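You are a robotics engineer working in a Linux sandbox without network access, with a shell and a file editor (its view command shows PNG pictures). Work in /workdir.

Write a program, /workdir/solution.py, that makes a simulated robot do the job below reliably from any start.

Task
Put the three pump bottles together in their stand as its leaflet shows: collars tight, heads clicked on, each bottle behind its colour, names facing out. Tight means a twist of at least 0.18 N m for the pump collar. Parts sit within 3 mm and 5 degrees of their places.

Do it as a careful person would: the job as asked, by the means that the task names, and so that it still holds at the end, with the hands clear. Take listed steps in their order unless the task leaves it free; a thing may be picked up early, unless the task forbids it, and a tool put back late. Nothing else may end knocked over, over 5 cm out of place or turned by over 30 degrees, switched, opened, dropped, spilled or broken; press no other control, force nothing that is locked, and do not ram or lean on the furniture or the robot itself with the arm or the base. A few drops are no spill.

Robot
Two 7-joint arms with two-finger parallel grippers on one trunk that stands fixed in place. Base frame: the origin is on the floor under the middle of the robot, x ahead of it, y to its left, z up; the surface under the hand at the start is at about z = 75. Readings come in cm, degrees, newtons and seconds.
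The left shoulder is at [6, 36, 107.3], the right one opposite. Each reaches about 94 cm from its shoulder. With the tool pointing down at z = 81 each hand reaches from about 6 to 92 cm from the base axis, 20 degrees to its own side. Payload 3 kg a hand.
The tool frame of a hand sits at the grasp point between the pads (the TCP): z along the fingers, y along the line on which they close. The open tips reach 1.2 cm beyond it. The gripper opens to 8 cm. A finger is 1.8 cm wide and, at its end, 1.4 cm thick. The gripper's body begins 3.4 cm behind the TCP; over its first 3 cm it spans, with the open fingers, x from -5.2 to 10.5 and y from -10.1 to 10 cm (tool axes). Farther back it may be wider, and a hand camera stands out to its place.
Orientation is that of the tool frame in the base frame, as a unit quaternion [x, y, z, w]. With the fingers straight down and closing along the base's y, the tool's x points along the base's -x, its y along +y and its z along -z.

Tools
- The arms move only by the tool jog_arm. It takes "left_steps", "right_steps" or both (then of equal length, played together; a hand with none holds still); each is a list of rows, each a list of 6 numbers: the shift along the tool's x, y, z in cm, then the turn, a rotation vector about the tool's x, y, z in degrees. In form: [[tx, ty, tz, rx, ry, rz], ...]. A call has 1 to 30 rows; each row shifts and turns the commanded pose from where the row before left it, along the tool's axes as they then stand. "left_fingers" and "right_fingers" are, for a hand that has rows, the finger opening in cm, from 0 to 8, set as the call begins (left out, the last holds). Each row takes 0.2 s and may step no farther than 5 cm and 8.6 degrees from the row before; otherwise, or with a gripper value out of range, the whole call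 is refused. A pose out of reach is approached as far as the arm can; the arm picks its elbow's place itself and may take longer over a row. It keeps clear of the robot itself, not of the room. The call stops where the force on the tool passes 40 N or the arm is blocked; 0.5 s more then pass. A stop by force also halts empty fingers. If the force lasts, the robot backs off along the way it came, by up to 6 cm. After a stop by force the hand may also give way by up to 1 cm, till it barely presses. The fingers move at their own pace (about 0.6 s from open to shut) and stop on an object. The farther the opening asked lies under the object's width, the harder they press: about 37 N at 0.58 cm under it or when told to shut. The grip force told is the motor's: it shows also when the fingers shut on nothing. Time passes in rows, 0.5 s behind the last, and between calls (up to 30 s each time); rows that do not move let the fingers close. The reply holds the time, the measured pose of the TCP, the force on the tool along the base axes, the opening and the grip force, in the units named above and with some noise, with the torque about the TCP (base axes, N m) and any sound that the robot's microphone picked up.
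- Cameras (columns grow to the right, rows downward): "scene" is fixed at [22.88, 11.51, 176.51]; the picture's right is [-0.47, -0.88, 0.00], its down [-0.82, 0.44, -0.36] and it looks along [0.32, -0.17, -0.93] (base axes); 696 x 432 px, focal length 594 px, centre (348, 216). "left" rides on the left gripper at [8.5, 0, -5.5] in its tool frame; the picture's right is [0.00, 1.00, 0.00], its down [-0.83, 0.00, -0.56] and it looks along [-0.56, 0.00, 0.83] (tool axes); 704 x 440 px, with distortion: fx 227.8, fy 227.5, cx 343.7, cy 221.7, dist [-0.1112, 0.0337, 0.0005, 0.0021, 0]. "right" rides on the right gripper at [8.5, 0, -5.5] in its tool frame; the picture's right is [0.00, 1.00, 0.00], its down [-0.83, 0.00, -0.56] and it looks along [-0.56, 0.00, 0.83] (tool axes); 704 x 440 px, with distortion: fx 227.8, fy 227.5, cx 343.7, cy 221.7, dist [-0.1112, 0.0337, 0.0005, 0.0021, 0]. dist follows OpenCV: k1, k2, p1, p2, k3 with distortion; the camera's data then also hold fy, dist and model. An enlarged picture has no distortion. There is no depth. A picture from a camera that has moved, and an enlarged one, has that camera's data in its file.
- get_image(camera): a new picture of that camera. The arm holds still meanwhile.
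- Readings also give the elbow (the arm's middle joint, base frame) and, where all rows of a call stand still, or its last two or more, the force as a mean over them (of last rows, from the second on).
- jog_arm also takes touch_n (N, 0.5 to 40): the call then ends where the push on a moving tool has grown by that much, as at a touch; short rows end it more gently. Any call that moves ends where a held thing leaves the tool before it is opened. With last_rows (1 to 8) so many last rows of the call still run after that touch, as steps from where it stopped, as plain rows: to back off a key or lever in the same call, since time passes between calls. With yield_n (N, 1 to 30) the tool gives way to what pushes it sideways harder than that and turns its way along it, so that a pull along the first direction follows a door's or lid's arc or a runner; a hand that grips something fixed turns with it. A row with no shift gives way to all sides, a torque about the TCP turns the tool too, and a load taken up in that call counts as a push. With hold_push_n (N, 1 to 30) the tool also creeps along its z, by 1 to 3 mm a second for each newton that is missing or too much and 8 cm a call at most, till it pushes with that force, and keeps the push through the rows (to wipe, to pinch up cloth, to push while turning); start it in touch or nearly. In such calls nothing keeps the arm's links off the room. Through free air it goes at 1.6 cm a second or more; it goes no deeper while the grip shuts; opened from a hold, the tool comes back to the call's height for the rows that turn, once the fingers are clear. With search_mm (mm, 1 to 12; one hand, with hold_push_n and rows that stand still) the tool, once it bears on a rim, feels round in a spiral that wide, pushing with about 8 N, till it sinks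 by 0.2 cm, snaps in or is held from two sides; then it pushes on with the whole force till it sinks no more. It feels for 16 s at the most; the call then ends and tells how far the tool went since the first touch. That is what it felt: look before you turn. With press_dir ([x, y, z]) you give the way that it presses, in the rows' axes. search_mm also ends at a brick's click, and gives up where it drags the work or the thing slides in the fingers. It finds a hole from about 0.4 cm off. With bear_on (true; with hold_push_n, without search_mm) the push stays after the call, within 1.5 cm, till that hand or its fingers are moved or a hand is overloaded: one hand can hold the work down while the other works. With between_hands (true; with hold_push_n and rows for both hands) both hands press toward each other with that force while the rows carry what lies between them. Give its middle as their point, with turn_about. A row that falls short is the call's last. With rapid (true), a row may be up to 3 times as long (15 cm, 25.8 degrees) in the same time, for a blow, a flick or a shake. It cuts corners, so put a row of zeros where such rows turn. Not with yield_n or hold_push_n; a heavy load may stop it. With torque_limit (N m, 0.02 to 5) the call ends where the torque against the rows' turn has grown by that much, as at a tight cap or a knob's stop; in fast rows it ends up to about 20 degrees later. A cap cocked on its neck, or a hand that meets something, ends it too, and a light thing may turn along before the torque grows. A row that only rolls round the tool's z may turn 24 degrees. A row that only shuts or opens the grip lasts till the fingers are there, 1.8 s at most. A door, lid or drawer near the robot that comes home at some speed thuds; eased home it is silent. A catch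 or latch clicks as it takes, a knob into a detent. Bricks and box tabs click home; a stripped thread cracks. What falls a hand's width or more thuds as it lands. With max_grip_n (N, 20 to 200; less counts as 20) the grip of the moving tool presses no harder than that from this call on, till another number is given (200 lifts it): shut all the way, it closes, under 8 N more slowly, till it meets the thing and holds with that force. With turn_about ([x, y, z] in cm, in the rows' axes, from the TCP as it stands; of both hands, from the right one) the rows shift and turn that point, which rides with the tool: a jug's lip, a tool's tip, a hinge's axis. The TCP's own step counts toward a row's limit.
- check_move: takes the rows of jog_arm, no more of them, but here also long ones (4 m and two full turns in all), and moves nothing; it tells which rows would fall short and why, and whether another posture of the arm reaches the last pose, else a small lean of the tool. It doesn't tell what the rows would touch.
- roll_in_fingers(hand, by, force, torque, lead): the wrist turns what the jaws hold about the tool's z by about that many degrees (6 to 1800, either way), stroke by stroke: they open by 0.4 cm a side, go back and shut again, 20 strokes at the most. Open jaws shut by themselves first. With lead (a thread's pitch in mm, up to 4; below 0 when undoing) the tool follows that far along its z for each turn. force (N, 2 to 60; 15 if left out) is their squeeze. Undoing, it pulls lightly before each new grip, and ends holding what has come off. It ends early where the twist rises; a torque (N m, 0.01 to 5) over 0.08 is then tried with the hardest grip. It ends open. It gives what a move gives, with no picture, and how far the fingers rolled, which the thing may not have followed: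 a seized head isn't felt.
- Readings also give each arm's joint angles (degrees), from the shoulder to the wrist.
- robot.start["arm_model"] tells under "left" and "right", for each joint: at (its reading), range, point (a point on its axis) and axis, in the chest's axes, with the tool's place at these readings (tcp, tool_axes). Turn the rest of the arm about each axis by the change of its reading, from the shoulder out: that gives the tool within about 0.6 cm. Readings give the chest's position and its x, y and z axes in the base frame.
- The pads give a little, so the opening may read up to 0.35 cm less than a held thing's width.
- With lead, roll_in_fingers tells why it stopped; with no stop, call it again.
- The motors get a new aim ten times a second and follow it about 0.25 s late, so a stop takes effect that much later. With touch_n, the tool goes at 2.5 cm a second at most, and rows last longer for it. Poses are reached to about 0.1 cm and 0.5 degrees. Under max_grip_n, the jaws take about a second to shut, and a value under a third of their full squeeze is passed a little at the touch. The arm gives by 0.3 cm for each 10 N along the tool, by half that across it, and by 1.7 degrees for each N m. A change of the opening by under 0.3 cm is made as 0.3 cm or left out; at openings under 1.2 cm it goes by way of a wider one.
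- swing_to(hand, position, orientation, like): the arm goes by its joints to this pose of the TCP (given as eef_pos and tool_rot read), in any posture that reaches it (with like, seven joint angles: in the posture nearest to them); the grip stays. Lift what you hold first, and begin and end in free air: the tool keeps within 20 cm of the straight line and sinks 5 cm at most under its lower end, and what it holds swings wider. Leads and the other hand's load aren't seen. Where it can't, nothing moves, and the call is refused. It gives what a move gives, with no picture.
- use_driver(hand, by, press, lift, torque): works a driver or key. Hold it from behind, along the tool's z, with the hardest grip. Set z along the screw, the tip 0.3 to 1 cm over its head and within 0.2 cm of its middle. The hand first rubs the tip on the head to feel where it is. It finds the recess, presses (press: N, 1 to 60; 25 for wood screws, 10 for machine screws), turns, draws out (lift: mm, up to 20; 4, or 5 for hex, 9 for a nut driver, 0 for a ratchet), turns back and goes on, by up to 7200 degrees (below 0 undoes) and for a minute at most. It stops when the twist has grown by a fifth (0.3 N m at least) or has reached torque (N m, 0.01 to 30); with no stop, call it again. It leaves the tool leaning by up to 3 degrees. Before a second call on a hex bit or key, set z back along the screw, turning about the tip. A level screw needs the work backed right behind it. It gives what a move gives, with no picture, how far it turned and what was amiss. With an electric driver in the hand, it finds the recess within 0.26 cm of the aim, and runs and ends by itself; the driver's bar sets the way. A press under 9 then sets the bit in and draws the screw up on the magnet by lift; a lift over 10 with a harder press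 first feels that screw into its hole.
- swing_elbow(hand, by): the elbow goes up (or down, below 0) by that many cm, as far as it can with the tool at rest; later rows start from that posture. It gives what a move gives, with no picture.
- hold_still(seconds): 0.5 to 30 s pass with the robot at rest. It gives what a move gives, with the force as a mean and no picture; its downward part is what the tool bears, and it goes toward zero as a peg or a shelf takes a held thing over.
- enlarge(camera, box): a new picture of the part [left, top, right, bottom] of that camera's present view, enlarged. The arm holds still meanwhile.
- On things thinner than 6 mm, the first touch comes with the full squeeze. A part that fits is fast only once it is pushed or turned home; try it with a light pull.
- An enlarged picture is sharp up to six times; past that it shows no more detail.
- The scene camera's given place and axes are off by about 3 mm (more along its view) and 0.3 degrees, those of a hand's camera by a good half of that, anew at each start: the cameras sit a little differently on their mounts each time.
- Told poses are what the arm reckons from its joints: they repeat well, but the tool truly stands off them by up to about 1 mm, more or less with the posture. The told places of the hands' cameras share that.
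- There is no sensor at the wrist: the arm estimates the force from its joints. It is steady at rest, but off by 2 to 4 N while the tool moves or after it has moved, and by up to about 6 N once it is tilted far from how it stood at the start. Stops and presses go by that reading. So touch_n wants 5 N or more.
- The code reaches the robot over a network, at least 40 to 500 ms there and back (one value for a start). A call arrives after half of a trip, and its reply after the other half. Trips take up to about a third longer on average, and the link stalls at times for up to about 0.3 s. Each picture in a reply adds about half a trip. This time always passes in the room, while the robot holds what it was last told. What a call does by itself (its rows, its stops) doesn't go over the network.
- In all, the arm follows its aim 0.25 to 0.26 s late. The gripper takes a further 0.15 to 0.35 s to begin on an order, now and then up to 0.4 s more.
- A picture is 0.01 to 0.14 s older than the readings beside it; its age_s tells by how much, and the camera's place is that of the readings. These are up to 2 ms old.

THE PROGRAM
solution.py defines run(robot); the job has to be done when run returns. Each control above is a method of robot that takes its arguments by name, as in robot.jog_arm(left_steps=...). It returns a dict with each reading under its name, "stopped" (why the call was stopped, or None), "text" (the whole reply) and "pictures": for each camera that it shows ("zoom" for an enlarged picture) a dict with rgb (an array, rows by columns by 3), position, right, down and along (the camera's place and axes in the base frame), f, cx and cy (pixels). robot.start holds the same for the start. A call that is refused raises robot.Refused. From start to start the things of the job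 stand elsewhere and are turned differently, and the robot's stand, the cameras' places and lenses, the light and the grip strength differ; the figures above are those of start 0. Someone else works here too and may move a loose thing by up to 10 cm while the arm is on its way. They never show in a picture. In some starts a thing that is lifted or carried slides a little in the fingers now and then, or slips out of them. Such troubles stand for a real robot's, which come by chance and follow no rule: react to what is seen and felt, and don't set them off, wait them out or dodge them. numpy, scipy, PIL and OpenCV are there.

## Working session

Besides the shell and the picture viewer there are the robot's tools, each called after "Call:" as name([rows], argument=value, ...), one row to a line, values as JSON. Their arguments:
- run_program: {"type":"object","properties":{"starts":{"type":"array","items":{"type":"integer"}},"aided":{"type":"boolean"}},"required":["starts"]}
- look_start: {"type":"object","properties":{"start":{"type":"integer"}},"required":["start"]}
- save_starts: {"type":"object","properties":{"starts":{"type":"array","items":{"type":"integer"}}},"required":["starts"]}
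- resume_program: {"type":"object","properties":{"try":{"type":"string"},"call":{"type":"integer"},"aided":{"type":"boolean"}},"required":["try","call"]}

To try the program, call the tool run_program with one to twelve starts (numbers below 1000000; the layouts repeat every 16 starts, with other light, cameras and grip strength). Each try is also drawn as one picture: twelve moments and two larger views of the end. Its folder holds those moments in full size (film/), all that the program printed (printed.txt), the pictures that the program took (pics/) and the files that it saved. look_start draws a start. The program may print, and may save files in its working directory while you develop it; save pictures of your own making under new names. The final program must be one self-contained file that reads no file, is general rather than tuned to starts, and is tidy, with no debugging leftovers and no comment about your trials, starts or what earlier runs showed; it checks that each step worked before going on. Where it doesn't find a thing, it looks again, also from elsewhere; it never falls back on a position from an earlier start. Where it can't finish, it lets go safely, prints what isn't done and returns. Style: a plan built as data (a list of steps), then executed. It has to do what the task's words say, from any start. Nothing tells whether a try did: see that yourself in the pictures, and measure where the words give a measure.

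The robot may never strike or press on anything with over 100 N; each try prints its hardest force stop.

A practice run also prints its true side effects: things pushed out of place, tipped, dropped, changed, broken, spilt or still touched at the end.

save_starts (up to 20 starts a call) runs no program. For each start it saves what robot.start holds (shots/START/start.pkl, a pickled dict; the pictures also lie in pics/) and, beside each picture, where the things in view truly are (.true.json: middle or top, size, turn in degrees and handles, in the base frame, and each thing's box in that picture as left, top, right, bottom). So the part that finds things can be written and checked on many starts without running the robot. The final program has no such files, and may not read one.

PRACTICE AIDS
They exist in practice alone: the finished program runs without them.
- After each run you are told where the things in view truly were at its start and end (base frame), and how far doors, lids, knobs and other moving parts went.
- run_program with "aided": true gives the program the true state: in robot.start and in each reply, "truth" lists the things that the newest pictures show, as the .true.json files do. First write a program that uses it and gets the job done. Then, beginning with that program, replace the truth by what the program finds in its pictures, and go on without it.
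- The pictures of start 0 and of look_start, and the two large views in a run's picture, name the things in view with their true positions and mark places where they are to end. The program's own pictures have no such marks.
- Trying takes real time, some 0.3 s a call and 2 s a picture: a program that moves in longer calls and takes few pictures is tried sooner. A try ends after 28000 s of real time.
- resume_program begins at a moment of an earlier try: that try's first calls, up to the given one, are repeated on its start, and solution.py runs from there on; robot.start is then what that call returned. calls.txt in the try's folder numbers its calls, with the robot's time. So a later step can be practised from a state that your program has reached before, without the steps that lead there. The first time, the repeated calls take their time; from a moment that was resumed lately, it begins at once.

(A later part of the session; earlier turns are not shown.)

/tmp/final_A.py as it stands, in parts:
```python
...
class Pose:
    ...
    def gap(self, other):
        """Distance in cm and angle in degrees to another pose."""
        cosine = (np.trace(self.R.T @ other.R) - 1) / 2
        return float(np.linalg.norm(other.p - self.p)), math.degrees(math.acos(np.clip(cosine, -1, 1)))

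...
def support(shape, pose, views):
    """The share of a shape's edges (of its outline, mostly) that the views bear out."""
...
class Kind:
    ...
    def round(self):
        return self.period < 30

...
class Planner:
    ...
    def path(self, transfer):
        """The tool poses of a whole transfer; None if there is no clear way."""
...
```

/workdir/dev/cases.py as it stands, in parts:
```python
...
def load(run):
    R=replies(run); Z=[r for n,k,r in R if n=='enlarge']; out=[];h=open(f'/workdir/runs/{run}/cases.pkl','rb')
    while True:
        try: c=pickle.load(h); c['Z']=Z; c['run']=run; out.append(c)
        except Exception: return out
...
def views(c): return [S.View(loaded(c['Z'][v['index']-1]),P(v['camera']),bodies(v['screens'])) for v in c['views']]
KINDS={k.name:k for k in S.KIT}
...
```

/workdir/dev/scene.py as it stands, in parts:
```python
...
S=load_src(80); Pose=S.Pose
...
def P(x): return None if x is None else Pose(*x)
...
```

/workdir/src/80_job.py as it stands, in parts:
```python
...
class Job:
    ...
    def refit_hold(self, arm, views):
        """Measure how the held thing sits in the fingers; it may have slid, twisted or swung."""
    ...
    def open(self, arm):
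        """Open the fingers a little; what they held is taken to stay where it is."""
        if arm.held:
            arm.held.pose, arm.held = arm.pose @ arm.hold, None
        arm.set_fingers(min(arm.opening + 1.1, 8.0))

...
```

```bash
cd /workdir && cat dev/cases.py dev/t_reloc.py; cat py; python3 - <<'EOF'
import glob,re,json,cv2,numpy as np
d='/workdir/runs/038_start159'
ps=sorted(glob.glob(d+'/pics/*.json'),key=lambda p:int(re.search(r'/(\d+)_',p[len(d):])[1]))
ims=[]
for p in ps:
    n=int(p.split('/')[-1].split('_')[0])
    if 885<n<925:
        j=json.load(open(p)); print(n,j['position'],j['right'])
        c=cv2.convertScaleAbs(cv2.resize(cv2.imread(p[:-4]+'png'),(440,275),interpolation=cv2.INTER_AREA),alpha=1.4); cv2.putText(c,str(n),(4,16),0,0.5,(0,255,255),1); ims.append(c)
while len(ims)%3: ims.append(ims[0]*0)
cv2.imwrite('/workdir/v/a.png',np.vstack([np.hstack(ims[i:i+3]) for i in range(0,len(ims),3)]))
EOF
```

```text
from scene import *
def load(run):
    R=replies(run); Z=[r for n,k,r in R if n=='enlarge']; out=[];h=open(f'/workdir/runs/{run}/cases.pkl','rb')
    while True:
        try: c=pickle.load(h); c['Z']=Z; c['run']=run; out.append(c)
        except Exception: return out
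def bodies(L): return [(eval(n,vars(S)),P(p)) for n,p in L]
def views(c): return [S.View(loaded(c['Z'][v['index']-1]),P(v['camera']),bodies(v['screens'])) for v in c['views']]
KINDS={k.name:k for k in S.KIT}
_N={'amber bottle':'refill bottle','cream bottle':'refill bottle','blue bottle':'refill bottle','drip tray':'drip tray','name strip':'name strip'}
def true_of(c,pose):
    kind=KINDS[c['kind']]; m=pose(kind.shape.middle); tt=[t for t in c['truth'] or [] if t['name']==_N.get(kind.name,'pump '+kind.name)]
    if not tt: return None
    t=min(tt,key=lambda t:np.linalg.norm(m-t['centre'])); return t if np.linalg.norm(m-t['centre'])<1.5 else None
"""replay recorded relocate calls: t_reloc.py KIND RUN..."""
from cases import *
import io,contextlib
def replay(c):
    j=job0(); b=j.bench; st=[s for s in states(c['run']) if s['n']<=c['n']][-1]; j=from_state(st); b=j.bench
    kind=KINDS[c['kind']]; pose=P(c['pose'])
    cand=[t for t in b.things if t.kind is kind]
    th=min(cand,key=lambda t:np.linalg.norm(t.pose.p-pose.p) if t.pose else 3); th.pose=pose
    if c['caller']=='check' and th not in b.placed.values() and th is not b.stand: b.placed[S.PLAN[st['tag'][1]]]=th
    others=bodies(c['others']); b.bodies=lambda but=():others; b.fixtures=lambda:[]
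    log=[]; S.trace=lambda *a:log.append(a); S.compare=lambda *a:''
    ok=j.relocate(th,views(c),**c['kw'])
    return ok,th.pose.p-pose.p,[round(a[6],2) for a in log]
if __name__=='__main__':
  for run in sys.argv[2:]:
    for c in load(run):
        if c['what']=='relocate' and c['kind'] in sys.argv[1].split(','):
            ok,d,q=replay(c); print(run[-8:],c['n'],c['kind'],c['caller'],ok,d.round(2),q,flush=True)
#!/bin/bash
cd /workdir; OMP_NUM_THREADS=1 PYTHONPATH=/workdir/dev:$PYTHONPATH python3 "$@"
889 [55.98, -11.56, 100.74] [-0.0021, 1.0, 0.0043]
892 [50.0, -11.53, 99.19] [-0.0023, 1.0, 0.0042]
893 [50.0, -11.53, 99.19] [-0.0023, 1.0, 0.0042]
900 [43.89, -29.23, 88.04] [-0.9681, -0.2508, -0.0041]
903 [45.44, -34.99, 86.52] [-0.9681, -0.2507, -0.0045]
918 [56.01, 3.52, 105.44] [0.0062, 1.0, -0.0016]
919 [56.01, 3.52, 105.44] [0.0061, 1.0, -0.0016]
922 [50.02, 3.51, 103.9] [0.006, 1.0, -0.0015]
923 [50.02, 3.51, 103.91] [0.006, 1.0, -0.0015]
```

View /workdir/v/a.png

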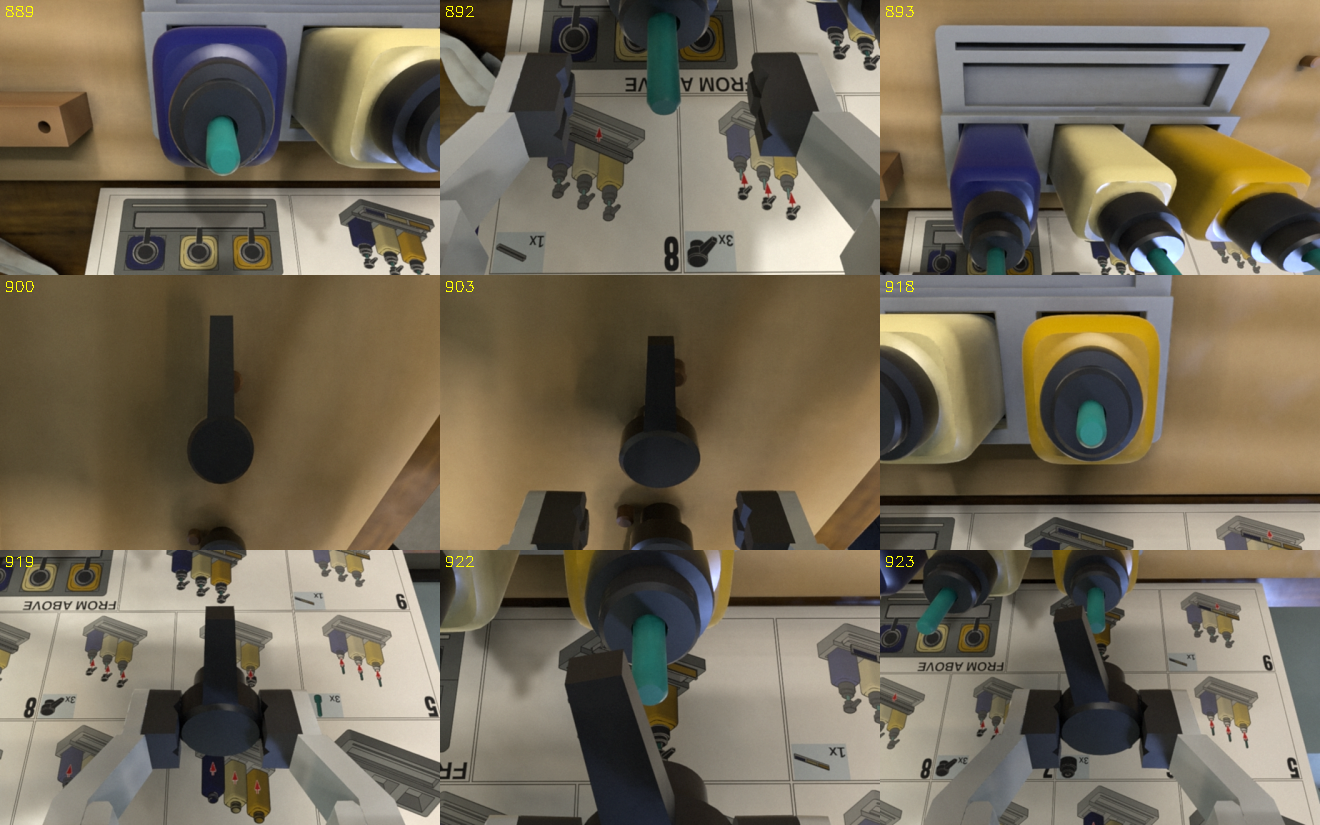

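```bash
cd /workdir && cat dev/scene.py; cat mkres.sh dev/mk_resume.py; cat dev/x_res.py; cat dev/x_drop.py; sed -n '/# ---- looking/,$p' src/60_arm.py
```

```text
import sys,pickle; sys.path.insert(0,'/workdir/dev')
from tools import *
S=load_src(80); Pose=S.Pose
class Fake:
    class Refused(Exception): pass
    def __init__(s):
        s.start=pickle.load(open('/workdir/runs/022_start32/replies.pkl','rb'))[2]
        for k in('left','right'): s.start['pictures'][k]['rgb']=np.zeros((440,704,3))
    def check_move(s,**k): return {'text':''}
def job0():
    j=S.Job(Fake())
    for a in j.arms: a.aim=a.pose=a.rest; a.opening=8.0
    return j
def synth(bx,by,upto,loose=()):
    j=job0(); b=j.bench; b.board=Pose((bx,by,76.2)); b.stand.pose=b.board@Pose((8.26,0,0))
    for a in j.arms: a.rest.p[1]=max(a.rest.p[1],by-48)
    for st in S.PLAN[:upto]:
        t=b.loose(st.kind)[0]; t.pose=b.seat(st); b.placed[st]=t
    for kind,pose in loose:
        next(t for t in b.loose(kind) if not t.pose).pose=pose
    return j
def states(run):
    out=[];h=open(f'/workdir/runs/{run}/states.pkl','rb')
    while True:
        try: out.append(pickle.load(h))
        except Exception: return out
def P(x): return None if x is None else Pose(*x)
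def from_state(st):
    j=job0(); b=j.bench; b.board=P(st['board'])
    for a in j.arms: a.rest.p[1]=max(a.rest.p[1],b.board.p[1]-48)
    for t,p in zip(b.things,st['things']): t.pose=P(p)
    b.placed={S.PLAN[k]:b.things[v] for k,v in st['placed'].items()}
    for a,(aim,o,q) in zip(j.arms,st['arms']): a.aim=a.pose=P(aim); a.opening=o; a.joints=q
    return j
def at(x,y,z=76.2,yaw=0): return Pose((x,y,z),S.turn(S.Z,yaw))
def why(j,thing,step):
    pl=j.planner; goal=j.bench.seat(step)
    for arm in j.arms:
        for g in thing.kind.grips:
            if g.cost>=3: continue
            pk=pl.ranked(arm,g,thing.kind.likenesses(thing.pose)); pt=pl.ranked(arm,g,thing.kind.likenesses(goal))
            gr=pl.grasps(arm,thing,g) if pk else []; rl=list(S.islice(pl.releases(arm,thing,g,goal,step.rim,max(step.fall,step.stop)),2)) if pt else []
            print(arm.side,'cost %.1f'%g.cost,g.tool.p.round(1),'picks',[round(c,1) for c,_ in pk[:2]],'puts',[round(c,1) for c,_ in pt[:2]],'grasps',len(gr),'releases',[round(h,1) for _,h in rl])
import json
def truth(n):
    d=json.load(open(f'/workdir/shots/{n%16}/pics/000_scene.true.json')); return d['things']
def layout(n,upto=0):
    """a job with the true layout n, steps before `upto` done"""
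    T=truth(n); ch=[t for t in T if t['name']=='pump chamber']; c=np.mean([t['centre'] for t in ch],0)
    bx,by=c[0]-10.5,c[1]+25; loose=[]; bott=[S.AMBER,S.CREAM,S.BLUE]
    K={'pump chamber':S.CHAMBER_KIND,'pump spring':S.SPRING_KIND,'pump piston':S.PISTON_KIND,'drip tray':S.TRAY_KIND,'name strip':S.STRIP_KIND}
    for t in T:
        k=bott.pop(0) if t['name']=='refill bottle' else K.get(t['name'])
        if k:
            R=S.turn(S.Z,t['yaw']+90)@S.turn(S.Y,t['tilt']); loose.append((k,Pose(np.array(t['centre'])-R@k.shape.middle,R)))
    for i in(-1,0,1):
        loose+=[(S.COLLAR_KIND,at(bx+1.5,by-25+7.5*i)),(S.HEAD_KIND,at(bx-7,by-25+7.5*i))]
    used=[st.kind for st in S.PLAN[:upto]]; keep=[]
    for k,p in loose:
        if k in used: used.remove(k)
        else: keep.append((k,p))
    return synth(bx,by,upto,keep)
#!/bin/bash
# mkres.sh RUN STEP "python settings"
cd /workdir; cat dev/${4:-b_strip.py} > /tmp/body.py; echo "$3; TRIALS=len(DROPS)" >> /tmp/body.py; ./py dev/mk_resume.py $1 $2 /tmp/body.py dev/x_res.py && ./build.sh dev/x_res.py
"""mk_resume.py RUN STEP body.py out.py : a harness that rebuilds the job as it was at the beginning of a step"""
import sys,pickle,base64,zlib
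from scene import states
run,k,body,out=sys.argv[1],int(sys.argv[2]),sys.argv[3],sys.argv[4]
start=pickle.load(open(f'/workdir/runs/{run}/replies.pkl','rb'))[2]
start['pictures']={s:start['pictures'][s] for s in ('left','right')}
st=next(s for s in states(run) if s['tag']==('do',k))
h=open(f'/workdir/runs/{run}/cases.pkl','rb'); mounts={}
import re
for l in open(f'/workdir/runs/{run}/log.txt'): pass
print('call',st['n'])
blob=base64.b64encode(zlib.compress(pickle.dumps(dict(start=start,st=st,k=k)))).decode()
open(out,'w').write(f'''
import base64 as _b64, zlib as _zl
_D=_pickle.loads(_zl.decompress(_b64.b64decode("{blob}")))
def _PP(x): return None if x is None else Pose(*x)
def _resumed(robot):
    now=robot.start; start=_D['start']
    for s in ('left','right'): start['pictures'][s]['rgb']=np.zeros((440,704,3))
    robot.start=start; job=Job(robot); b=job.bench; st=_D['st']; b.board=_PP(st['board'])
    for t,p in zip(b.things,st['things']): t.pose=_PP(p)
    b.placed={{PLAN[k]:b.things[v] for k,v in st['placed'].items()}}
    job.done=set(PLAN[:_D['k']]); job.fast=set(job.done)
    now=robot.hold_still(seconds=0.5)
    for a in job.arms:
        a.read(now); a.aim=a.pose; a.rest.p[1]=max(a.rest.p[1],b.board(WALL.high)[1]+16)
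    for a in sorted(job.arms,key=lambda a:-a.aim.gap(a.rest)[0]):
        job.travel(a,hand_at((44,24*a.sign,112),tilt=15),8.0); a.calibrate(); job.park(a)
    return job
'''+open(body).read())

import base64 as _b64, zlib as _zl
_D=_pickle.loads(_zl.decompress(_b64.b64decode("eJzNWXlYU8cWh0BAFgVxt0jT1gUpxEAIggtzFX1XiKBSd9ZAbkggJBASQQiKIPAoURTjAvq0fVKrti5Vn0qrzlWxahFFqVXUKliXCq59n6Kty5vcBRHR5Ht/vO/d+32XuXPOmfOb35wzc27Is11Z8pEVdeUaPQ3cDK1EozWamvYZWnVaGiE1RhhstUSW1ji7imNlpVWkEnEZo3gCvsBRSci0cQQhi0tTo56oAAF/5Ehvnh8S+XrzfAUj+QK/GFpJq1Yr4zRqLdJCUiQ0PQTMg9HJ1CgytHEytSaRYNU6aWjVmnTdu4RJGkVaXKZCqpWP4gWy4GQKVRKhYQcV8H3p7mS1QqXlSVRJSsIE3NeXL/Lm+ZvG8+cHIXS+Qj6aiI+A7+/NC/DjC1FXAF/EOCKUCepMk1UANU+hkO+H5MJAvtA3xlGjSJJ35ETky/dFYh8/ET+A5iRQxGqZIYVWei8r7Dhd00JLO/NC975NDN3fiRkKtY8vxcpICiOabiBaY1M7gAKMyPNvnzdDDTJDSj5CEW0SxA8MinFMlBMZWh6iRaFVqFUd4DLBYqKP1pFkUc6jqPHRKggEAj96Tt6UFfXKssX0MRNHvTExRoMdHaZG3Iq5DM4dg9UYY/TEsYiEsmjPx0dxzJ/DNOYexrf3zm4mDN3fiFpKnR0JBw+ZRnsP2yAMrp0j+U3TLiycOkS2WWWXTpFuxDEeM7+eb8W7EQfVFaarkhF2XFuagWGMB8yVbfSiLXAsWnkKXXU4bGR7pgyVmS4cE+QxcDrkAz2egCUSY40koa2FHvsjEaNvZAatHmrSPlKGk0Gs+twnlA/C0OPNFLF8BXq+lTZmWXXumEZmtV07p1WHRXB7O7k6rILb2ylG89BXRjNL+pyiScfc2fWIr2aYYYFgEXlMYyitjEKoQ/IxA+6fZqIdJ8exyhJ9djOKbUTsm2nYidjFlFYOWoiGC45j06rQGr9OSZOuSb2dfugVcL3VPcTnNTuUmO19a5mIrrll9QjC0C1NkajVaZAv0wlka4ovqtWtHa+hr0qXmjafH5eo1hD8VJ1Sq5BoNJL5RoNznIZIVKsytBpdota4wmjgUppGg71KSqusMIqtCo0h1gnGYmOk0VNsLbYpNMr9DFypdn4aYTLhyAKNJX+npTYG6zHGiIiIsFfooh5iK60xoSSkP4WWF4Y98YwuO/JYSK8NLxozIrGBS62GUe4r9zd5kwd09BWMrMtrF06CueGAnvRDIPGbIfDaIgSUta1Unal6j7HV8gV/jUprAT4h7q3XA8Lgvz88p46zv04bcyVKtSrpPdasNm3tBZnRIGVtLUORrJxPxyonMQu96XKEpgu9zUdvKXupMEUkmd6UaXTM20pRpnXhk0v79Pxj59SUyswDcORAMoo37kvwfMujc+EJGOhjCGux9ZcANgzoGaSqpYQS7d8aiVQhQQ2uJInax8Fe2/4rtAeSdSy/b0bFu6dMTeCziRgFfVMQuR1vzu4d8d+uFfMOLVqrmvHbFFfTW9rZTj6gXdHf1tK1atd+Yhe3ZvIMyIxGuZbP/j9eqT1Bs10Twht0OoODRJMaR+u9mc4cCb2jY0MfbkT7TDqOuZjOXXw7OoA2UhsPOoBUpk3sQxxeMZ0R0cPRATTMpDQJHTMGZufjatA2SrD7EilldzumQe035GyS6WUaxLt1sf7sLkuY1SUxtlcW36E3mcf0xpDspsZNM+34LMrXPsZ3tT2aE/NwhoRxJxhaANrpEVO0WIDIQwyiE3g9TR8WbFLzfEKLw1guA2gjVPukmFp3LRJHSCjnqJfLiD/R0YMTBltJlqL9hGAhv27Ahx0mAU5q8ImBD0Q4eEAVANFvzhF+N/1k4UO1AgeGHoeuVYFbOHxwd+b5M1tP09bnHDhXrc7uw8F9KtQicJjlVSE41P0ebd3qJZjhJ9HjoH6wU5bN367g4NcD1htV/F2MNbYvzz/1R2T9bTffoXfm4yA8F05aWFtOW2MJ4ecebXmOw7BOpxiao12GUiGlz8ES+iIMNtrEtM7lpD29RPAsvVaEwYGqYzqeoSwfOGh3yDRolGxv+xkKGDydxCzKdn6JjjukfCVdDlB7gxDVFwdNwTEW1RceTHTEM5UCZs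XUIFhEAZOAbH0hX/3/nV/yLzpnFvn+zOpaTFqx1ej4RIaB4M+pZKKt+16gUgvVVIuYLMCm0bUtJZ6IMYOPpntxTIR18G1G/LoSXk17wYYMoLZ3NL0t70wq0DGp4P7DVNqgpGpcmLB3e26npKqf644CfhgOK4hPG45KeqEEuLdcrtn5ES2ujTmV+GgcD1kHfxOQ7bIch1/02mLKJDrgWtmM/dFx0+QRBTk4vMZxDv0+VkRbn/S3bQkz9EHWcepzH/5xs700pMVsRfi60R6u8l0dskm+p+vvAtBMNwj53rfyJ4RCKWkvO2m87b2da1WzgHTo4OJk0OeUjVaShIpCqdoodisyGqxVxvBQWwM3QS3RSN9xdI9+s4aUgy4ryIiUX8+JE6Zic3IWJLmJvMk+q393GuDyGVWVdDGu2KbIKL9TEjIp+ddAn6evHoDzkhU54fEy8PJij4OJv/MPNcVT75Bg5A8cOIvOzIsL7pd60TNuzYjgnB27Anpr4w69MIFAcpOfItNnshx9qlCbUtezQT77Gz+peXQoPRL72bNm75Zh3qS7Iv3EWnvzWC/+uNVvPvI130FBnq3Rg/EOp1YtGpUPTx/LOz1vnR4m/d7bthrJL8/AMy6dTgebd3lujwrLB9H7vxkSuyQd3uuh+aCiHeu78d3mbLB2S43EzsZhHn3xgWS/y09ONweZx+dLnqg8j8YftzTsUGppFvin7vbVZykS2FKxrl+1Pgv2rd2/ZRuSi499AlN/ygalDb7jXh2UgDsOH8c+PpANVzQ3EactwDfv0OPFUkUkdnyAxm5ynog89rSq6OlY8/hmnbywwRuN77Vcfrs5oBSoJWOEsdlaYDUz58woUArPH4j5bTSSV38ttA2+pwAbb1kpj4drYZHOX+OalQz77SgLvWwBvp7pAwZxEH9e3t8q0z29yXLhzxP6BJvHV9DqcP8MGn+uYt3KXVPngQFH/COSM9Pgg+KRBYMnzoMNSpt+jUi+Be6983OeDOStWlJpX5wGsnISZFciZbCkxnXwbQvwZVf9rVbvFIrFBvXImkEISc+rXqUhFsTfkn29dtS9eAB21tWke+9d3V6+Mu+QlVu947Kmng/N4gu+4nZPfiIMS733MG/2tSEYVhgQ372/eXxBEo9uba8ewLX/ur/b83ESZP0y74CVvwuflYX49hUOjVyvi8QUP81MD5/oTR7hVnBGaM3j2zVSPPpTtD69+szrv+24Hlw6OWX9rPgS8KxyXfXRn/Vw1ZwNbrVI3re0VP581RTQ9HefBV9El8DxstjlNwOnwSOXVtjHWrC+KVWctkaUH/ujv7bfeHsgOaTySmy+zjw+YULDeldT/B30/wLm60HL7aUe2+aVgukLPYoubNXDH9KJ+Bokb/KfUPj1Cxn4coLceoyyFF6bMAU7czgJbnJI+3S0BfjucG8PmJcciQ3alHHJ9Z8iMuFlC/eKBfw5nvBPckTjT731ird8jR4UgNhs5xulYFJpwqBz3+lht72DVSeRfJ+/J/ewfzTwml12uOzXUrjKudq6Z00MhJdXyUdZgE/pZriik0ZiIlXAkRF5A0mdYVE/ddRMs/g2f/SsprmyFWxQbXJRj2gCWarDDgc+tgNOg88mHeQ3Qfextww7KlrBnwE/riytLwfZLg1eox/ng58kh1+sx5bB+5yoP//x0jy+WXWhV7emRGJ7ui8TTE8TkYu6tz39xQJ841MLPQ6i+U8q21Rq1yMXDBpd0W+ciwq+2H29VnpHD8tyHYarkJzfOrVy9JwCUJP5VdP4tSoQX7by6gJxAeSIckONFvA3PrztslEZiRGDnn0u8PEm29YetQu0AN+um/VDp6HxM5/l797aPRdM29HHw3dAESye4paivKuHv/81N/0Iktv5/PXv76LkYPPNE1F9BheBu5sfxyb8kATnrLm/UW8Bvj2a6i1/yNH+PC7XWMT3Jr9ZP3LbVnvz+L46DoOPofGHNPm1fbVMD8a0KZcdx2Xg45Kz4sBiPZyz5NHuw0i+ZPDEvEdOKXDhT65rb2bK4F8/2Nzn3kgGAsOo+rsW4Ku7UVHaoI7EPOQ3nlfniMiQiHKC2zbD/Pm7iyw24fONnan9qFwPOMO1u/1+IUD+Mb6T6zI9bO7DV55C8hbimwUZRZNg1YMJn3GaCRg80O/87BYcRB8d96TNAnzaQcLndYi/1Aux3v1UA8mwOTP9hnYzz5/PNtHqM433wc5zF0p3vKwH5cvbIByjgbb1c656vqqHDbXreKVIfnpn6738+jzodHZB7p5wCej92y9rm77MB2P1c4urLMDnsXkldlwTid0rUqU454rIpaNA08DBs8zi8/Sx05eh/LvnYW1fMm0xsL01qr4wdBmc5Hu555OnBbDqQKbNEOT/g8bYJR4XCkHypQ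FLzkmXgYeZ2j71iwthSN2I9IUW5O+xJLuL19D+Z+j9/P4OxN/YAymf7/3YPL5LVn/Ck2j88PI5P6T4FYDvlzaUji9ZAu3rhm1Y6l4A5R8WFq5F+AqXydwyRsrBrtrp15Wrl4CJC/YYw9yToHx10vfuFvBXsP328np0flSIv7XLQfm7uKLnP1IswBfd0s/zIhr/5L4roqhKKZhxyTljePdMuFUtleyLlUJdW9/vryL5Otyx2G2PFkTPjbhBDMwEh1YHiid/pYXFp0+9OmoBvog1+a21qH7mJcq9Ps0fSNbFgEGzys3nh/u3vPz7J26BjIOTvy7LvAX9mfq5csKRxseZt8AIbsiy60h+gamf45UHS3h3kkG8rXhl+ScFsNXC+jkvzrf/FFUkVnfoWHCrQUSu3MMh1EvN42Pr+xymvscZfCeZ+l7aqb7f+F/W92TWCWEuql8anRprX073Jk8cjLg2vOx/jY8w2KUpJYmE1PRhKLZCnky+OOi2EduLbcV2Yq64G3q6obfeqNVL7IBuR7ETuh3FzuIe4u7M00Xsiu6e6HbRGWwlmlQz3190ncf8gGAVRv/NizI7f6Y+NFs/mpFDev44eE7/HvS2S3saaGCdST4ZwypN3+qNE0n6L05SPyytkmDUj1C7Ad1fjQKOGtCZmkjxewKgpTIoqz86oC8qe2zvnSUiI3cebv5g+uz/NQGYM/3PsXcTQP+ENoz+X4MsmJ6w8DfaQd5M5r0B0hMPZ/SGMwQQOoN1ilHspuP/BxU4kBc=")))
def _PP(x): return None if x is None else Pose(*x)
def _resumed(robot):
    now=robot.start; start=_D['start']
    for s in ('left','right'): start['pictures'][s]['rgb']=np.zeros((440,704,3))
    robot.start=start; job=Job(robot); b=job.bench; st=_D['st']; b.board=_PP(st['board'])
    for t,p in zip(b.things,st['things']): t.pose=_PP(p)
    b.placed={PLAN[k]:b.things[v] for k,v in st['placed'].items()}
    job.done=set(PLAN[:_D['k']]); job.fast=set(job.done)
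    now=robot.hold_still(seconds=0.5)
    for a in job.arms:
        a.read(now); a.aim=a.pose; a.rest.p[1]=max(a.rest.p[1],b.board(WALL.high)[1]+16)
    for a in sorted(job.arms,key=lambda a:-a.aim.gap(a.rest)[0]):
        job.travel(a,hand_at((44,24*a.sign,112),tilt=15),8.0); a.calibrate(); job.park(a)
    return job
import random as _random
def _run(robot):
    job=_resumed(robot); b=job.bench; step=PLAN[_D['k']]; rng=_random.Random(SEED)
    global TRIES; TRIES=4
    for trial in range(TRIALS):
        thing=b.placed.pop(step,None) or b.loose(step.kind)[0]; job.done.discard(step)
        for view in job.broadside(step.kind,thing.pose) if step.kind is STRIP_KIND else []: thing.pose=by_its_names(thing,view)
        tr=job.choose(job.planner.for_step(thing,step)); arm=tr.grasp.arm
        job.take(tr.grasp); job.lift(tr.grasp)
        x,y,h,face=DROPS[trial]
        goal=b.board@Pose((x,y,h),turn(Z,rng.uniform(-10,10))@turn(Y,face))
        goal=next(g for g in (raised(goal,r) for r in (0,1,2,3,4,5,6,7)) if job.planner.router(arm,arm.opening,arm.load).route(arm.aim,tr.tool(g,0,arm.hold)))
        job.travel(arm,tr.tool(goal,0,arm.hold)); trace('goal',goal)
        thing.pose=None; arm.held=None; arm.set_fingers(3.0); robot.hold_still(seconds=2)
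        job.transfers[step]=tr
        trace('DROPPED',trial,DROPS[trial])
        job.work(PLAN[:_D['k']+1])
        print('trial',trial,DROPS[trial],step in job.done); trace('RESULT',trial,step in job.done)
        if step not in job.done: break
    job.retire()
SEED=1; DROPS=[(-9,0,3,40),(-10,0,3,-40),(-9,0,6,30)]; TRIALS=len(DROPS)
# drops each part once just after the lift, and sees whether the program gets it into a working grip again
_rng=np.random.default_rng()
_lift=Job.lift; _DROP={}
def _l2(s,grasp):
    _lift(s,grasp); arm=grasp.arm
    if _DROP.pop('now',0):
        a=_rng.uniform(0,6.28); v=_rng.uniform(0,1.2)*np.array([math.cos(a),math.sin(a),0])
        arm.go(raised(arm.aim,_rng.uniform(0,9)+(5 if grasp.thing.kind.shape is BOTTLE else 0)))
        way=[arm.aim.shifted(k*v+0.5*k*Z) for k in(1,2,3,4)]
        if s.planner.router(arm,arm.opening+2,arm.load).room([arm.aim]+way,1)<0.3: way=[raised(arm.aim,0.5*k) for k in(1,2,3,4)]
        arm.held=None
        arm.go(*way,pace=2,fingers=min(arm.opening+2,8))
        trace('DROPPED',grasp.thing.kind.name,v)
        raise Trouble('dropped')
Job.lift=_l2
def _ins(s,transfer,step):
    arm=transfer.grasp.arm; th=arm.held
    s.travel(arm,raised(arm.aim,1)); s.refit_hold(arm,[arm.glance()])
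    trace('RECOVERED',step.kind.name,compare(step.kind,arm.pose@arm.hold))
    s.let_go(); s.bench.placed[step]=th
Job.insert=_ins
def _w(s,plan):
    s.survey()
    for k in _LIST:
        step=PLAN[k]; _DROP['now']=1; unsure=False
        for n in range(4):
            try:
                trace('STEP',str(step),n); _state(s,('do',k))
                if unsure:
                    s.let_go(); s.survey(n>2); _state(s,('do',k))
                    trace('KNOWN',[(t.pose.p.round(1).tolist(),round(t.pose.lean),t.sure,compare(t.kind,t.pose)) if t.pose else None for t in s.bench.loose(step.kind)])
                    _case(what='truth')
                # the dropped one first
                th=_DROP.get('thing')
                s.bring(step); break
            except Trouble as t:
                trace('TROUBLE',str(step),t); unsure=True
        else:
            trace('GAVE UP',step.kind.name); s.let_go()
Job.work=_w
_LIST=[3,4,5,6,7,8,9,10,11,0,1,2]
    # ---- looking

    def enlarge(self, box):
        picture = self.robot.enlarge(camera=self.side, box=[round(v) for v in box])["pictures"]["zoom"]
        return View(picture, self.pose @ self.mount, self.bodies(self.pose, self.opening)[:2])

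    def look_at(self, points):
        """An enlarged picture that holds some points."""
        local = (self.pose @ self.mount).inverse()(points)
        flat = (local[:, :2] / np.maximum(local[:, 2:], 1)).clip(-1.7, 1.7)
        square = (flat ** 2).sum(axis=1, keepdims=True)
        k1, k2 = self.lens.get("dist", (0, 0))[:2]
        pixels = flat * (1 + k1 * square + k2 * square ** 2) * self.lens["f"] + (self.lens["cx"], self.lens["cy"])
        size = np.array(self.lens["rgb"].shape[1::-1])
        half = size / 2 * np.clip(((np.ptp(pixels, axis=0) + 30) / size).max(), 0.2, 1)
        middle = np.clip((pixels.min(axis=0) + pixels.max(axis=0)) / 2, half, size - half)
        return self.enlarge([*(middle - half), *(middle + half)])

    def own(self, view):
        """A view of this hand's camera in the tool frame."""
        view = copy.copy(view)
        view.camera, view.screens = self.mount, [(shape, Pose()) for shape, _ in view.screens[:2]]
        return view

    def glance(self):
        """A picture of the held thing, in the tool frame."""
        return self.own(self.look_at(margin((self.pose @ self.hold)(self.held.kind.shape.points), 1.0)))

    def calibrate(self):
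        """Find from the picture of the open fingers how the camera sits on the hand. Tells how well that went."""
        lines = finger_lines(self.opening)
        view = self.own(self.look_at(self.pose(np.vstack([1.35 * lines.points, lines.points]))))
        view.screens = []
        shifts = np.array(list(product(np.arange(-0.6, 0.61, 0.05), repeat=3)))
        pose = Pose(shifts[edge_scores(lines, Pose(), shifts, [view], 2.0).argmax()])
        pose = refine(lines, pose, [view], (0.3, 0.3, 0.3, 0, 0, 0.3), frame=self.mount, reaches=(5, 3, 2.5, 2.5))
        quality = support(lines, pose, [view])
        trace("calibrated", self.side, pose, quality)
        if quality > 0.7:
            self.mount = pose.inverse() @ self.mount
        return quality > 0.7
```

```bash
cd /workdir && ls runs/032_start144 && cat > dev/t_hold2.py <<'EOF'
"""per-glance supports of recorded holds"""
from cases import *
import types,glob,os
def fit(c,vs):
    kind=KINDS[c['kind']]; arm=types.SimpleNamespace(held=types.SimpleNamespace(kind=kind),pose=P(c['tool']),hold=P(c['hold']))
    try: S.Job.refit_hold(None,arm,vs)
    except S.Trouble: return None
    return arm.hold
if __name__=='__main__':
  S.trace=S.sketch=lambda *a:None; S.compare=lambda *a:''
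  for run in sys.argv[1:]:
    run=os.path.basename(run)
    for c in load(run):
        if c['what']=='hold' and len(c['views'])==2:
            vs=views(c); sh=KINDS[c['kind']].shape; h0=P(c['hold']); a=fit(c,vs); b=fit(c,vs[1:])
            f=lambda h:'none' if h is None else '%.2f %.2f'%tuple(S.support(sh,h,[v]) for v in vs)
            g=(a or h0).gap(b or h0)
            print(run[-3:],c['n'],c['kind'].split()[-1],'both',f(a),'last',f(b),'gap %.2f %.1f'%g,'moved %.2f %.1f'%h0.gap(a or h0),flush=True)
EOF
(time ./py dev/t_hold2.py runs/032_start14[4-9] > /tmp/h1.txt) 2>&1 | grep real & ./py dev/t_hold2.py runs/032_start15* > /tmp/h2.txt; wait; cat /tmp/h1.txt /tmp/h2.txt > /tmp/h.txt; wc -l /tmp/h.txt; python3 - <<'EOF'
import collections,numpy as np
D=collections.defaultdict(list)
for l in open('/tmp/h.txt'):
    w=l.split()
    if 'none' in w: print(l,end=''); continue
    k=w[2]; a1,a2,b1,b2,g,ga=map(float,(w[4],w[5],w[7],w[8],w[10],w[11])); D[k].append((a1,a2,b2-a2,g,ga))
    if b2-a2>0.05 or g>0.12 or a1-a2>0.15: print(l,end='')
for k,v in D.items():
    v=np.array(v); print(k,len(v),'first',np.percentile(v[:,0],[0,50]).round(2),'last',np.percentile(v[:,1],[0,50]).round(2),'drop',np.percentile(v[:,0]-v[:,1],[0,50,95,100]).round(2),'gain',np.sort(v[:,2])[-3:].round(2),'gap',np.percentile(v[:,3],[50,95]).round(2),np.percentile(v[:,4],[50,95]).round(1))
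EOF
```

```text
calls.txt
cases.pkl
film
film.png
k001_p14_amber_bottle.jpg
k002_p18_held_amber_bottle.jpg
k003_p18_stand.jpg
k004_p20_stand.jpg
k005_p20_amber_bottle.jpg
k006_p22_cream_bottle.jpg
k007_p26_held_cream_bottle.jpg
k008_p26_stand.jpg
k009_p28_stand.jpg
k010_p28_cream_bottle.jpg
k011_p30_blue_bottle.jpg
k012_p34_held_blue_bottle.jpg
k013_p34_stand.jpg
k014_p36_stand.jpg
k015_p36_blue_bottle.jpg
k016_p38_chamber.jpg
k017_p42_held_chamber.jpg
k018_p42_amber_bottle.jpg
k019_p44_amber_bottle.jpg
k020_p44_chamber.jpg
k021_p46_chamber.jpg
k022_p50_held_chamber.jpg
k023_p50_cream_bottle.jpg
k024_p52_cream_bottle.jpg
k025_p52_chamber.jpg
k026_p54_chamber.jpg
k027_p58_held_chamber.jpg
k028_p58_blue_bottle.jpg
k029_p60_blue_bottle.jpg
k030_p60_chamber.jpg
k031_p62_spring.jpg
k032_p66_held_spring.jpg
k033_p66_chamber.jpg
k034_p69_chamber.jpg
k035_p71_spring.jpg
k036_p75_held_spring.jpg
k037_p75_chamber.jpg
k038_p78_chamber.jpg
k039_p80_spring.jpg
k040_p84_held_spring.jpg
k041_p84_chamber.jpg
k042_p87_chamber.jpg
k043_p89_piston.jpg
k044_p93_held_piston.jpg
k045_p93_chamber.jpg
k046_p95_chamber.jpg
k047_p95_piston.jpg
k048_p97_piston.jpg
k049_p101_held_piston.jpg
k050_p101_chamber.jpg
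k051_p103_chamber.jpg
k052_p103_piston.jpg
k053_p105_piston.jpg
k054_p109_held_piston.jpg
k055_p109_chamber.jpg
k056_p111_chamber.jpg
k057_p111_piston.jpg
k058_p113_collar.jpg
k059_p117_held_collar.jpg
k060_p117_piston.jpg
k061_p117_amber_bottle.jpg
k062_p120_stand.jpg
k063_p120_amber_bottle.jpg
k064_p120_collar.jpg
k065_p122_collar.jpg
k066_p126_held_collar.jpg
k067_p126_piston.jpg
k068_p126_cream_bottle.jpg
k069_p129_stand.jpg
k070_p129_cream_bottle.jpg
k071_p129_collar.jpg
k072_p131_collar.jpg
k073_p135_held_collar.jpg
k074_p135_piston.jpg
k075_p135_blue_bottle.jpg
k076_p138_stand.jpg
k077_p138_blue_bottle.jpg
k078_p138_collar.jpg
k079_p140_head.jpg
k080_p144_held_head.jpg
k081_p144_piston.jpg
k082_p144_collar.jpg
k083_p146_collar.jpg
k084_p146_head.jpg
k085_p148_head.jpg
k086_p152_held_head.jpg
k087_p152_piston.jpg
k088_p152_collar.jpg
k089_p154_collar.jpg
k090_p154_head.jpg
k091_p156_head.jpg
k092_p160_held_head.jpg
k093_p160_piston.jpg
k094_p160_collar.jpg
k095_p162_collar.jpg
k096_p162_collar.jpg
k097_p162_head.jpg
k098_p165_drip_tray.jpg
k099_p169_held_drip_tray.jpg
k100_p169_stand.jpg
k101_p170_sighted.jpg
k102_p173_stand.jpg
k103_p173_drip_tray.jpg
k104_p177_name_strip.jpg
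k105_p181_held_name_strip.jpg
k106_p181_stand.jpg
k107_p182_sighted.jpg
k108_p185_stand.jpg
k109_p185_name_strip.jpg
log.txt
pics
printed.txt
replies.pkl
solution.py
states.pkl
real	0m52.755s
245 /tmp/h.txt
144 143 bottle both 0.90 0.87 last 0.92 0.90 gap 0.13 1.1 moved 0.11 1.4
147 135 bottle both 0.91 0.89 last 0.84 0.86 gap 0.29 1.7 moved 0.17 1.0
147 307 spring both 0.89 0.71 last 0.94 0.84 gap 0.19 0.3 moved 0.03 0.2
147 396 spring both 0.97 0.77 last 0.74 0.70 gap 0.09 0.5 moved 0.12 0.4
148 471 spring both 1.00 0.94 last 0.84 0.83 gap 0.17 0.2 moved 0.18 0.1
151 320 spring both 0.97 0.94 last 0.79 0.79 gap 0.18 0.3 moved 0.18 0.3
151 412 spring both 0.96 0.85 last 0.98 0.90 gap 0.05 0.3 moved 0.05 0.5
154 401 spring both 0.95 0.76 last 0.92 0.76 gap 0.08 0.2 moved 0.00 0.4
154 554 piston both 0.92 0.86 last 0.93 0.91 gap 0.05 0.6 moved 0.06 0.4
155 137 bottle both 0.90 0.87 last 0.87 0.86 gap 0.23 1.0 moved 0.04 0.4
bottle 36 first [0.87 0.92] last [0.85 0.93] drop [-0.06  0.    0.03  0.06] gain [0.   0.01 0.03] gap [0.01 0.16] [0.1 1. ]
chamber 36 first [0.78 0.86] last [0.76 0.88] drop [-0.1  -0.02  0.03  0.05] gain [0.01 0.01 0.01] gap [0.01 0.06] [0.  0.2]
spring 37 first [0.63 0.95] last [0.58 0.87] drop [-0.06  0.05  0.18  0.2 ] gain [0.04 0.05 0.13] gap [0.01 0.17] [0.1 0.4]
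piston 36 first [0.86 0.91] last [0.84 0.9 ] drop [-0.05  0.01  0.06  0.07] gain [0.03 0.04 0.05] gap [0.02 0.05] [0.2 0.6]
collar 36 first [0.88 0.9 ] last [0.84 0.9 ] drop [-0.01  0.01  0.04  0.05] gain [0.01 0.01 0.01] gap [0.01 0.02] [0.  0.1]
head 36 first [0.9  0.94] last [0.89 0.94] drop [-0.04  0.    0.03  0.04] gain [0.01 0.01 0.01] gap [0.01 0.02] [0.1 0.1]
tray 15 first [0.96 0.98] last [0.95 0.98] drop [-0.02  0.    0.01  0.02] gain [0.   0.01 0.01] gap [0.02 0.03] [0.1 0.2]
strip 13 first [0.99 1.  ] last [0.99 0.99] drop [-0.01  0.    0.01  0.01] gain [0.   0.01 0.01] gap [0.01 0.03] [0.  0.1]
```

```bash
cd /workdir && cat dev/tools.py | head -50; sed -n 1,30p src/60_arm.py; python3 - <<'EOF'
import glob,re,json,cv2,numpy as np
d='/workdir/runs/038_start160'
ps=sorted(glob.glob(d+'/pics/*.json'),key=lambda p:int(re.search(r'/(\d+)_',p[len(d):])[1]))
ims=[]
for p in ps:
    n=int(p.split('/')[-1].split('_')[0]); im=cv2.imread(p[:-4]+'png'); 
    h,w=im.shape[:2]; c=im[h//4:3*h//4,w//3:2*w//3].astype(int)
    teal=((c[...,1]>c[...,2]+20)&(c[...,0]>c[...,2]+10)).mean()
    if teal>0.03 and len(ims)<48:
        c=cv2.convertScaleAbs(cv2.resize(im,(240,150),interpolation=cv2.INTER_AREA),alpha=1.3); cv2.putText(c,str(n),(4,16),0,0.5,(0,255,255),1); ims.append(c)
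while len(ims)%6: ims.append(ims[0]*0)
cv2.imwrite('/workdir/v/a.png',np.vstack([np.hstack(ims[i:i+6]) for i in range(0,len(ims),6)]))
EOF
```

```text
import json,glob,os,sys
import numpy as np, cv2
np.set_printoptions(precision=3, suppress=True, linewidth=170)
def load_src(upto=99):
    g={'__name__':'sol'}
    import types; m=types.ModuleType('sol'); sys.modules['sol']=m
    src=''.join(open(f).read() for f in sorted(glob.glob('/workdir/src/*.py')) if int(os.path.basename(f)[:2])<=upto)
    open('/tmp/sol_cat.py','w').write(src)
    m.trace=m.sketch=m.compare=lambda *a:None
    exec(compile(src,'/tmp/sol_cat.py','exec'),m.__dict__); return m
def pic(path):
    d=json.load(open(path[:-4]+'.json')); d['rgb']=cv2.imread(path)[...,::-1].copy(); return d
def draw(S,view,items,gain=1.0,up=1):
    im=np.clip(view.rgb[...,::-1]*gain,0,255).astype(np.uint8).copy()
    if up!=1: im=cv2.resize(im,None,fx=up,fy=up,interpolation=cv2.INTER_CUBIC)
    for shape,pose in items:
        e=S.edges_of(shape,pose,view)
        for p,o in zip(e.pixels,e.outline):
            cv2.circle(im,tuple((((p+.5)*up-.5)*16).round().astype(int)),14,(0,0,255) if o else (0,255,0),-1,cv2.LINE_AA,4)
    return im
def sheet(ims,out,cols=2,scale=1):
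    h=max(i.shape[0] for i in ims);w=max(i.shape[1] for i in ims);rows=-(-len(ims)//cols)
    s=np.zeros((h*rows,w*cols,3),np.uint8)
    for k,i in enumerate(ims): s[k//cols*h:k//cols*h+i.shape[0],k%cols*w:k%cols*w+i.shape[1]]=i
    if scale!=1: s=cv2.resize(s,None,fx=scale,fy=scale,interpolation=cv2.INTER_AREA)
    cv2.imwrite(out,s)
import pickle
def replies(run):
    out=[];f=open(f'/workdir/runs/{run}/replies.pkl','rb'); zs=iter(sorted(glob.glob(f'/workdir/runs/{run}/pics/*_zoom.png'),key=lambda p:int(os.path.basename(p).split('_')[0])))
    while True:
        try: name,kw,r=pickle.load(f)
        except (EOFError,pickle.UnpicklingError): break
        if name=='enlarge': r['pictures']['zoom']['path']=next(zs,None)
        out.append((name,kw,r))
    extra=list(zs); Z=[r for n,k,r in out if n=='enlarge']
    if extra:
        paths=[r['pictures']['zoom']['path'] for r in Z]+extra
        for r,p in zip(Z,paths[len(extra):]): r['pictures']['zoom']['path']=p
    return out
def loaded(r):
    z=dict(r['pictures']['zoom']); z['rgb']=cv2.imread(z['path'])[...,::-1].copy(); return z


# ---------------------------------------------------------------- one arm

class Trouble(Exception):
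    """Something did not go as planned."""


def heading(tool):
    return Pose(R=tool.R @ DOWN).yaw


class Arm:
    def __init__(self, robot, side):
        self.robot, self.side, self.sign = robot, side, 1 if side == "left" else -1
        self.shoulder = np.add(robot.start["chest position"], robot.start["arm_model"][side]["point"][0])
        self.lens = robot.start["pictures"][side]
        self.rest = hand_at((42, 52 * self.sign, 110))
        self.held, self.hold, self.calibrated = None, None, False
        self.read(robot.start)
        self.aim, self.usual_joints = self.pose, self.joints
        self.mount = self.pose.inverse() @ camera_of(self.lens)

    def read(self, reply):
        self.pose = Pose(reply[f"{self.side}_eef_pos"], Rotation.from_quat(reply[f"{self.side}_tool_rot"]).as_matrix())
        self.force, self.torque, self.joints = (np.array(reply[f"{self.side}_{name}"])
                                                for name in ("wrist_force", "torque", "joint angles"))
        self.opening, self.text = reply[f"{self.side}_grip_width"], reply["text"]
        self.gripping = reply[f"{self.side}_finger_force"] > 5
        if "left the tool" in (reply["stopped"] or ""):
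```

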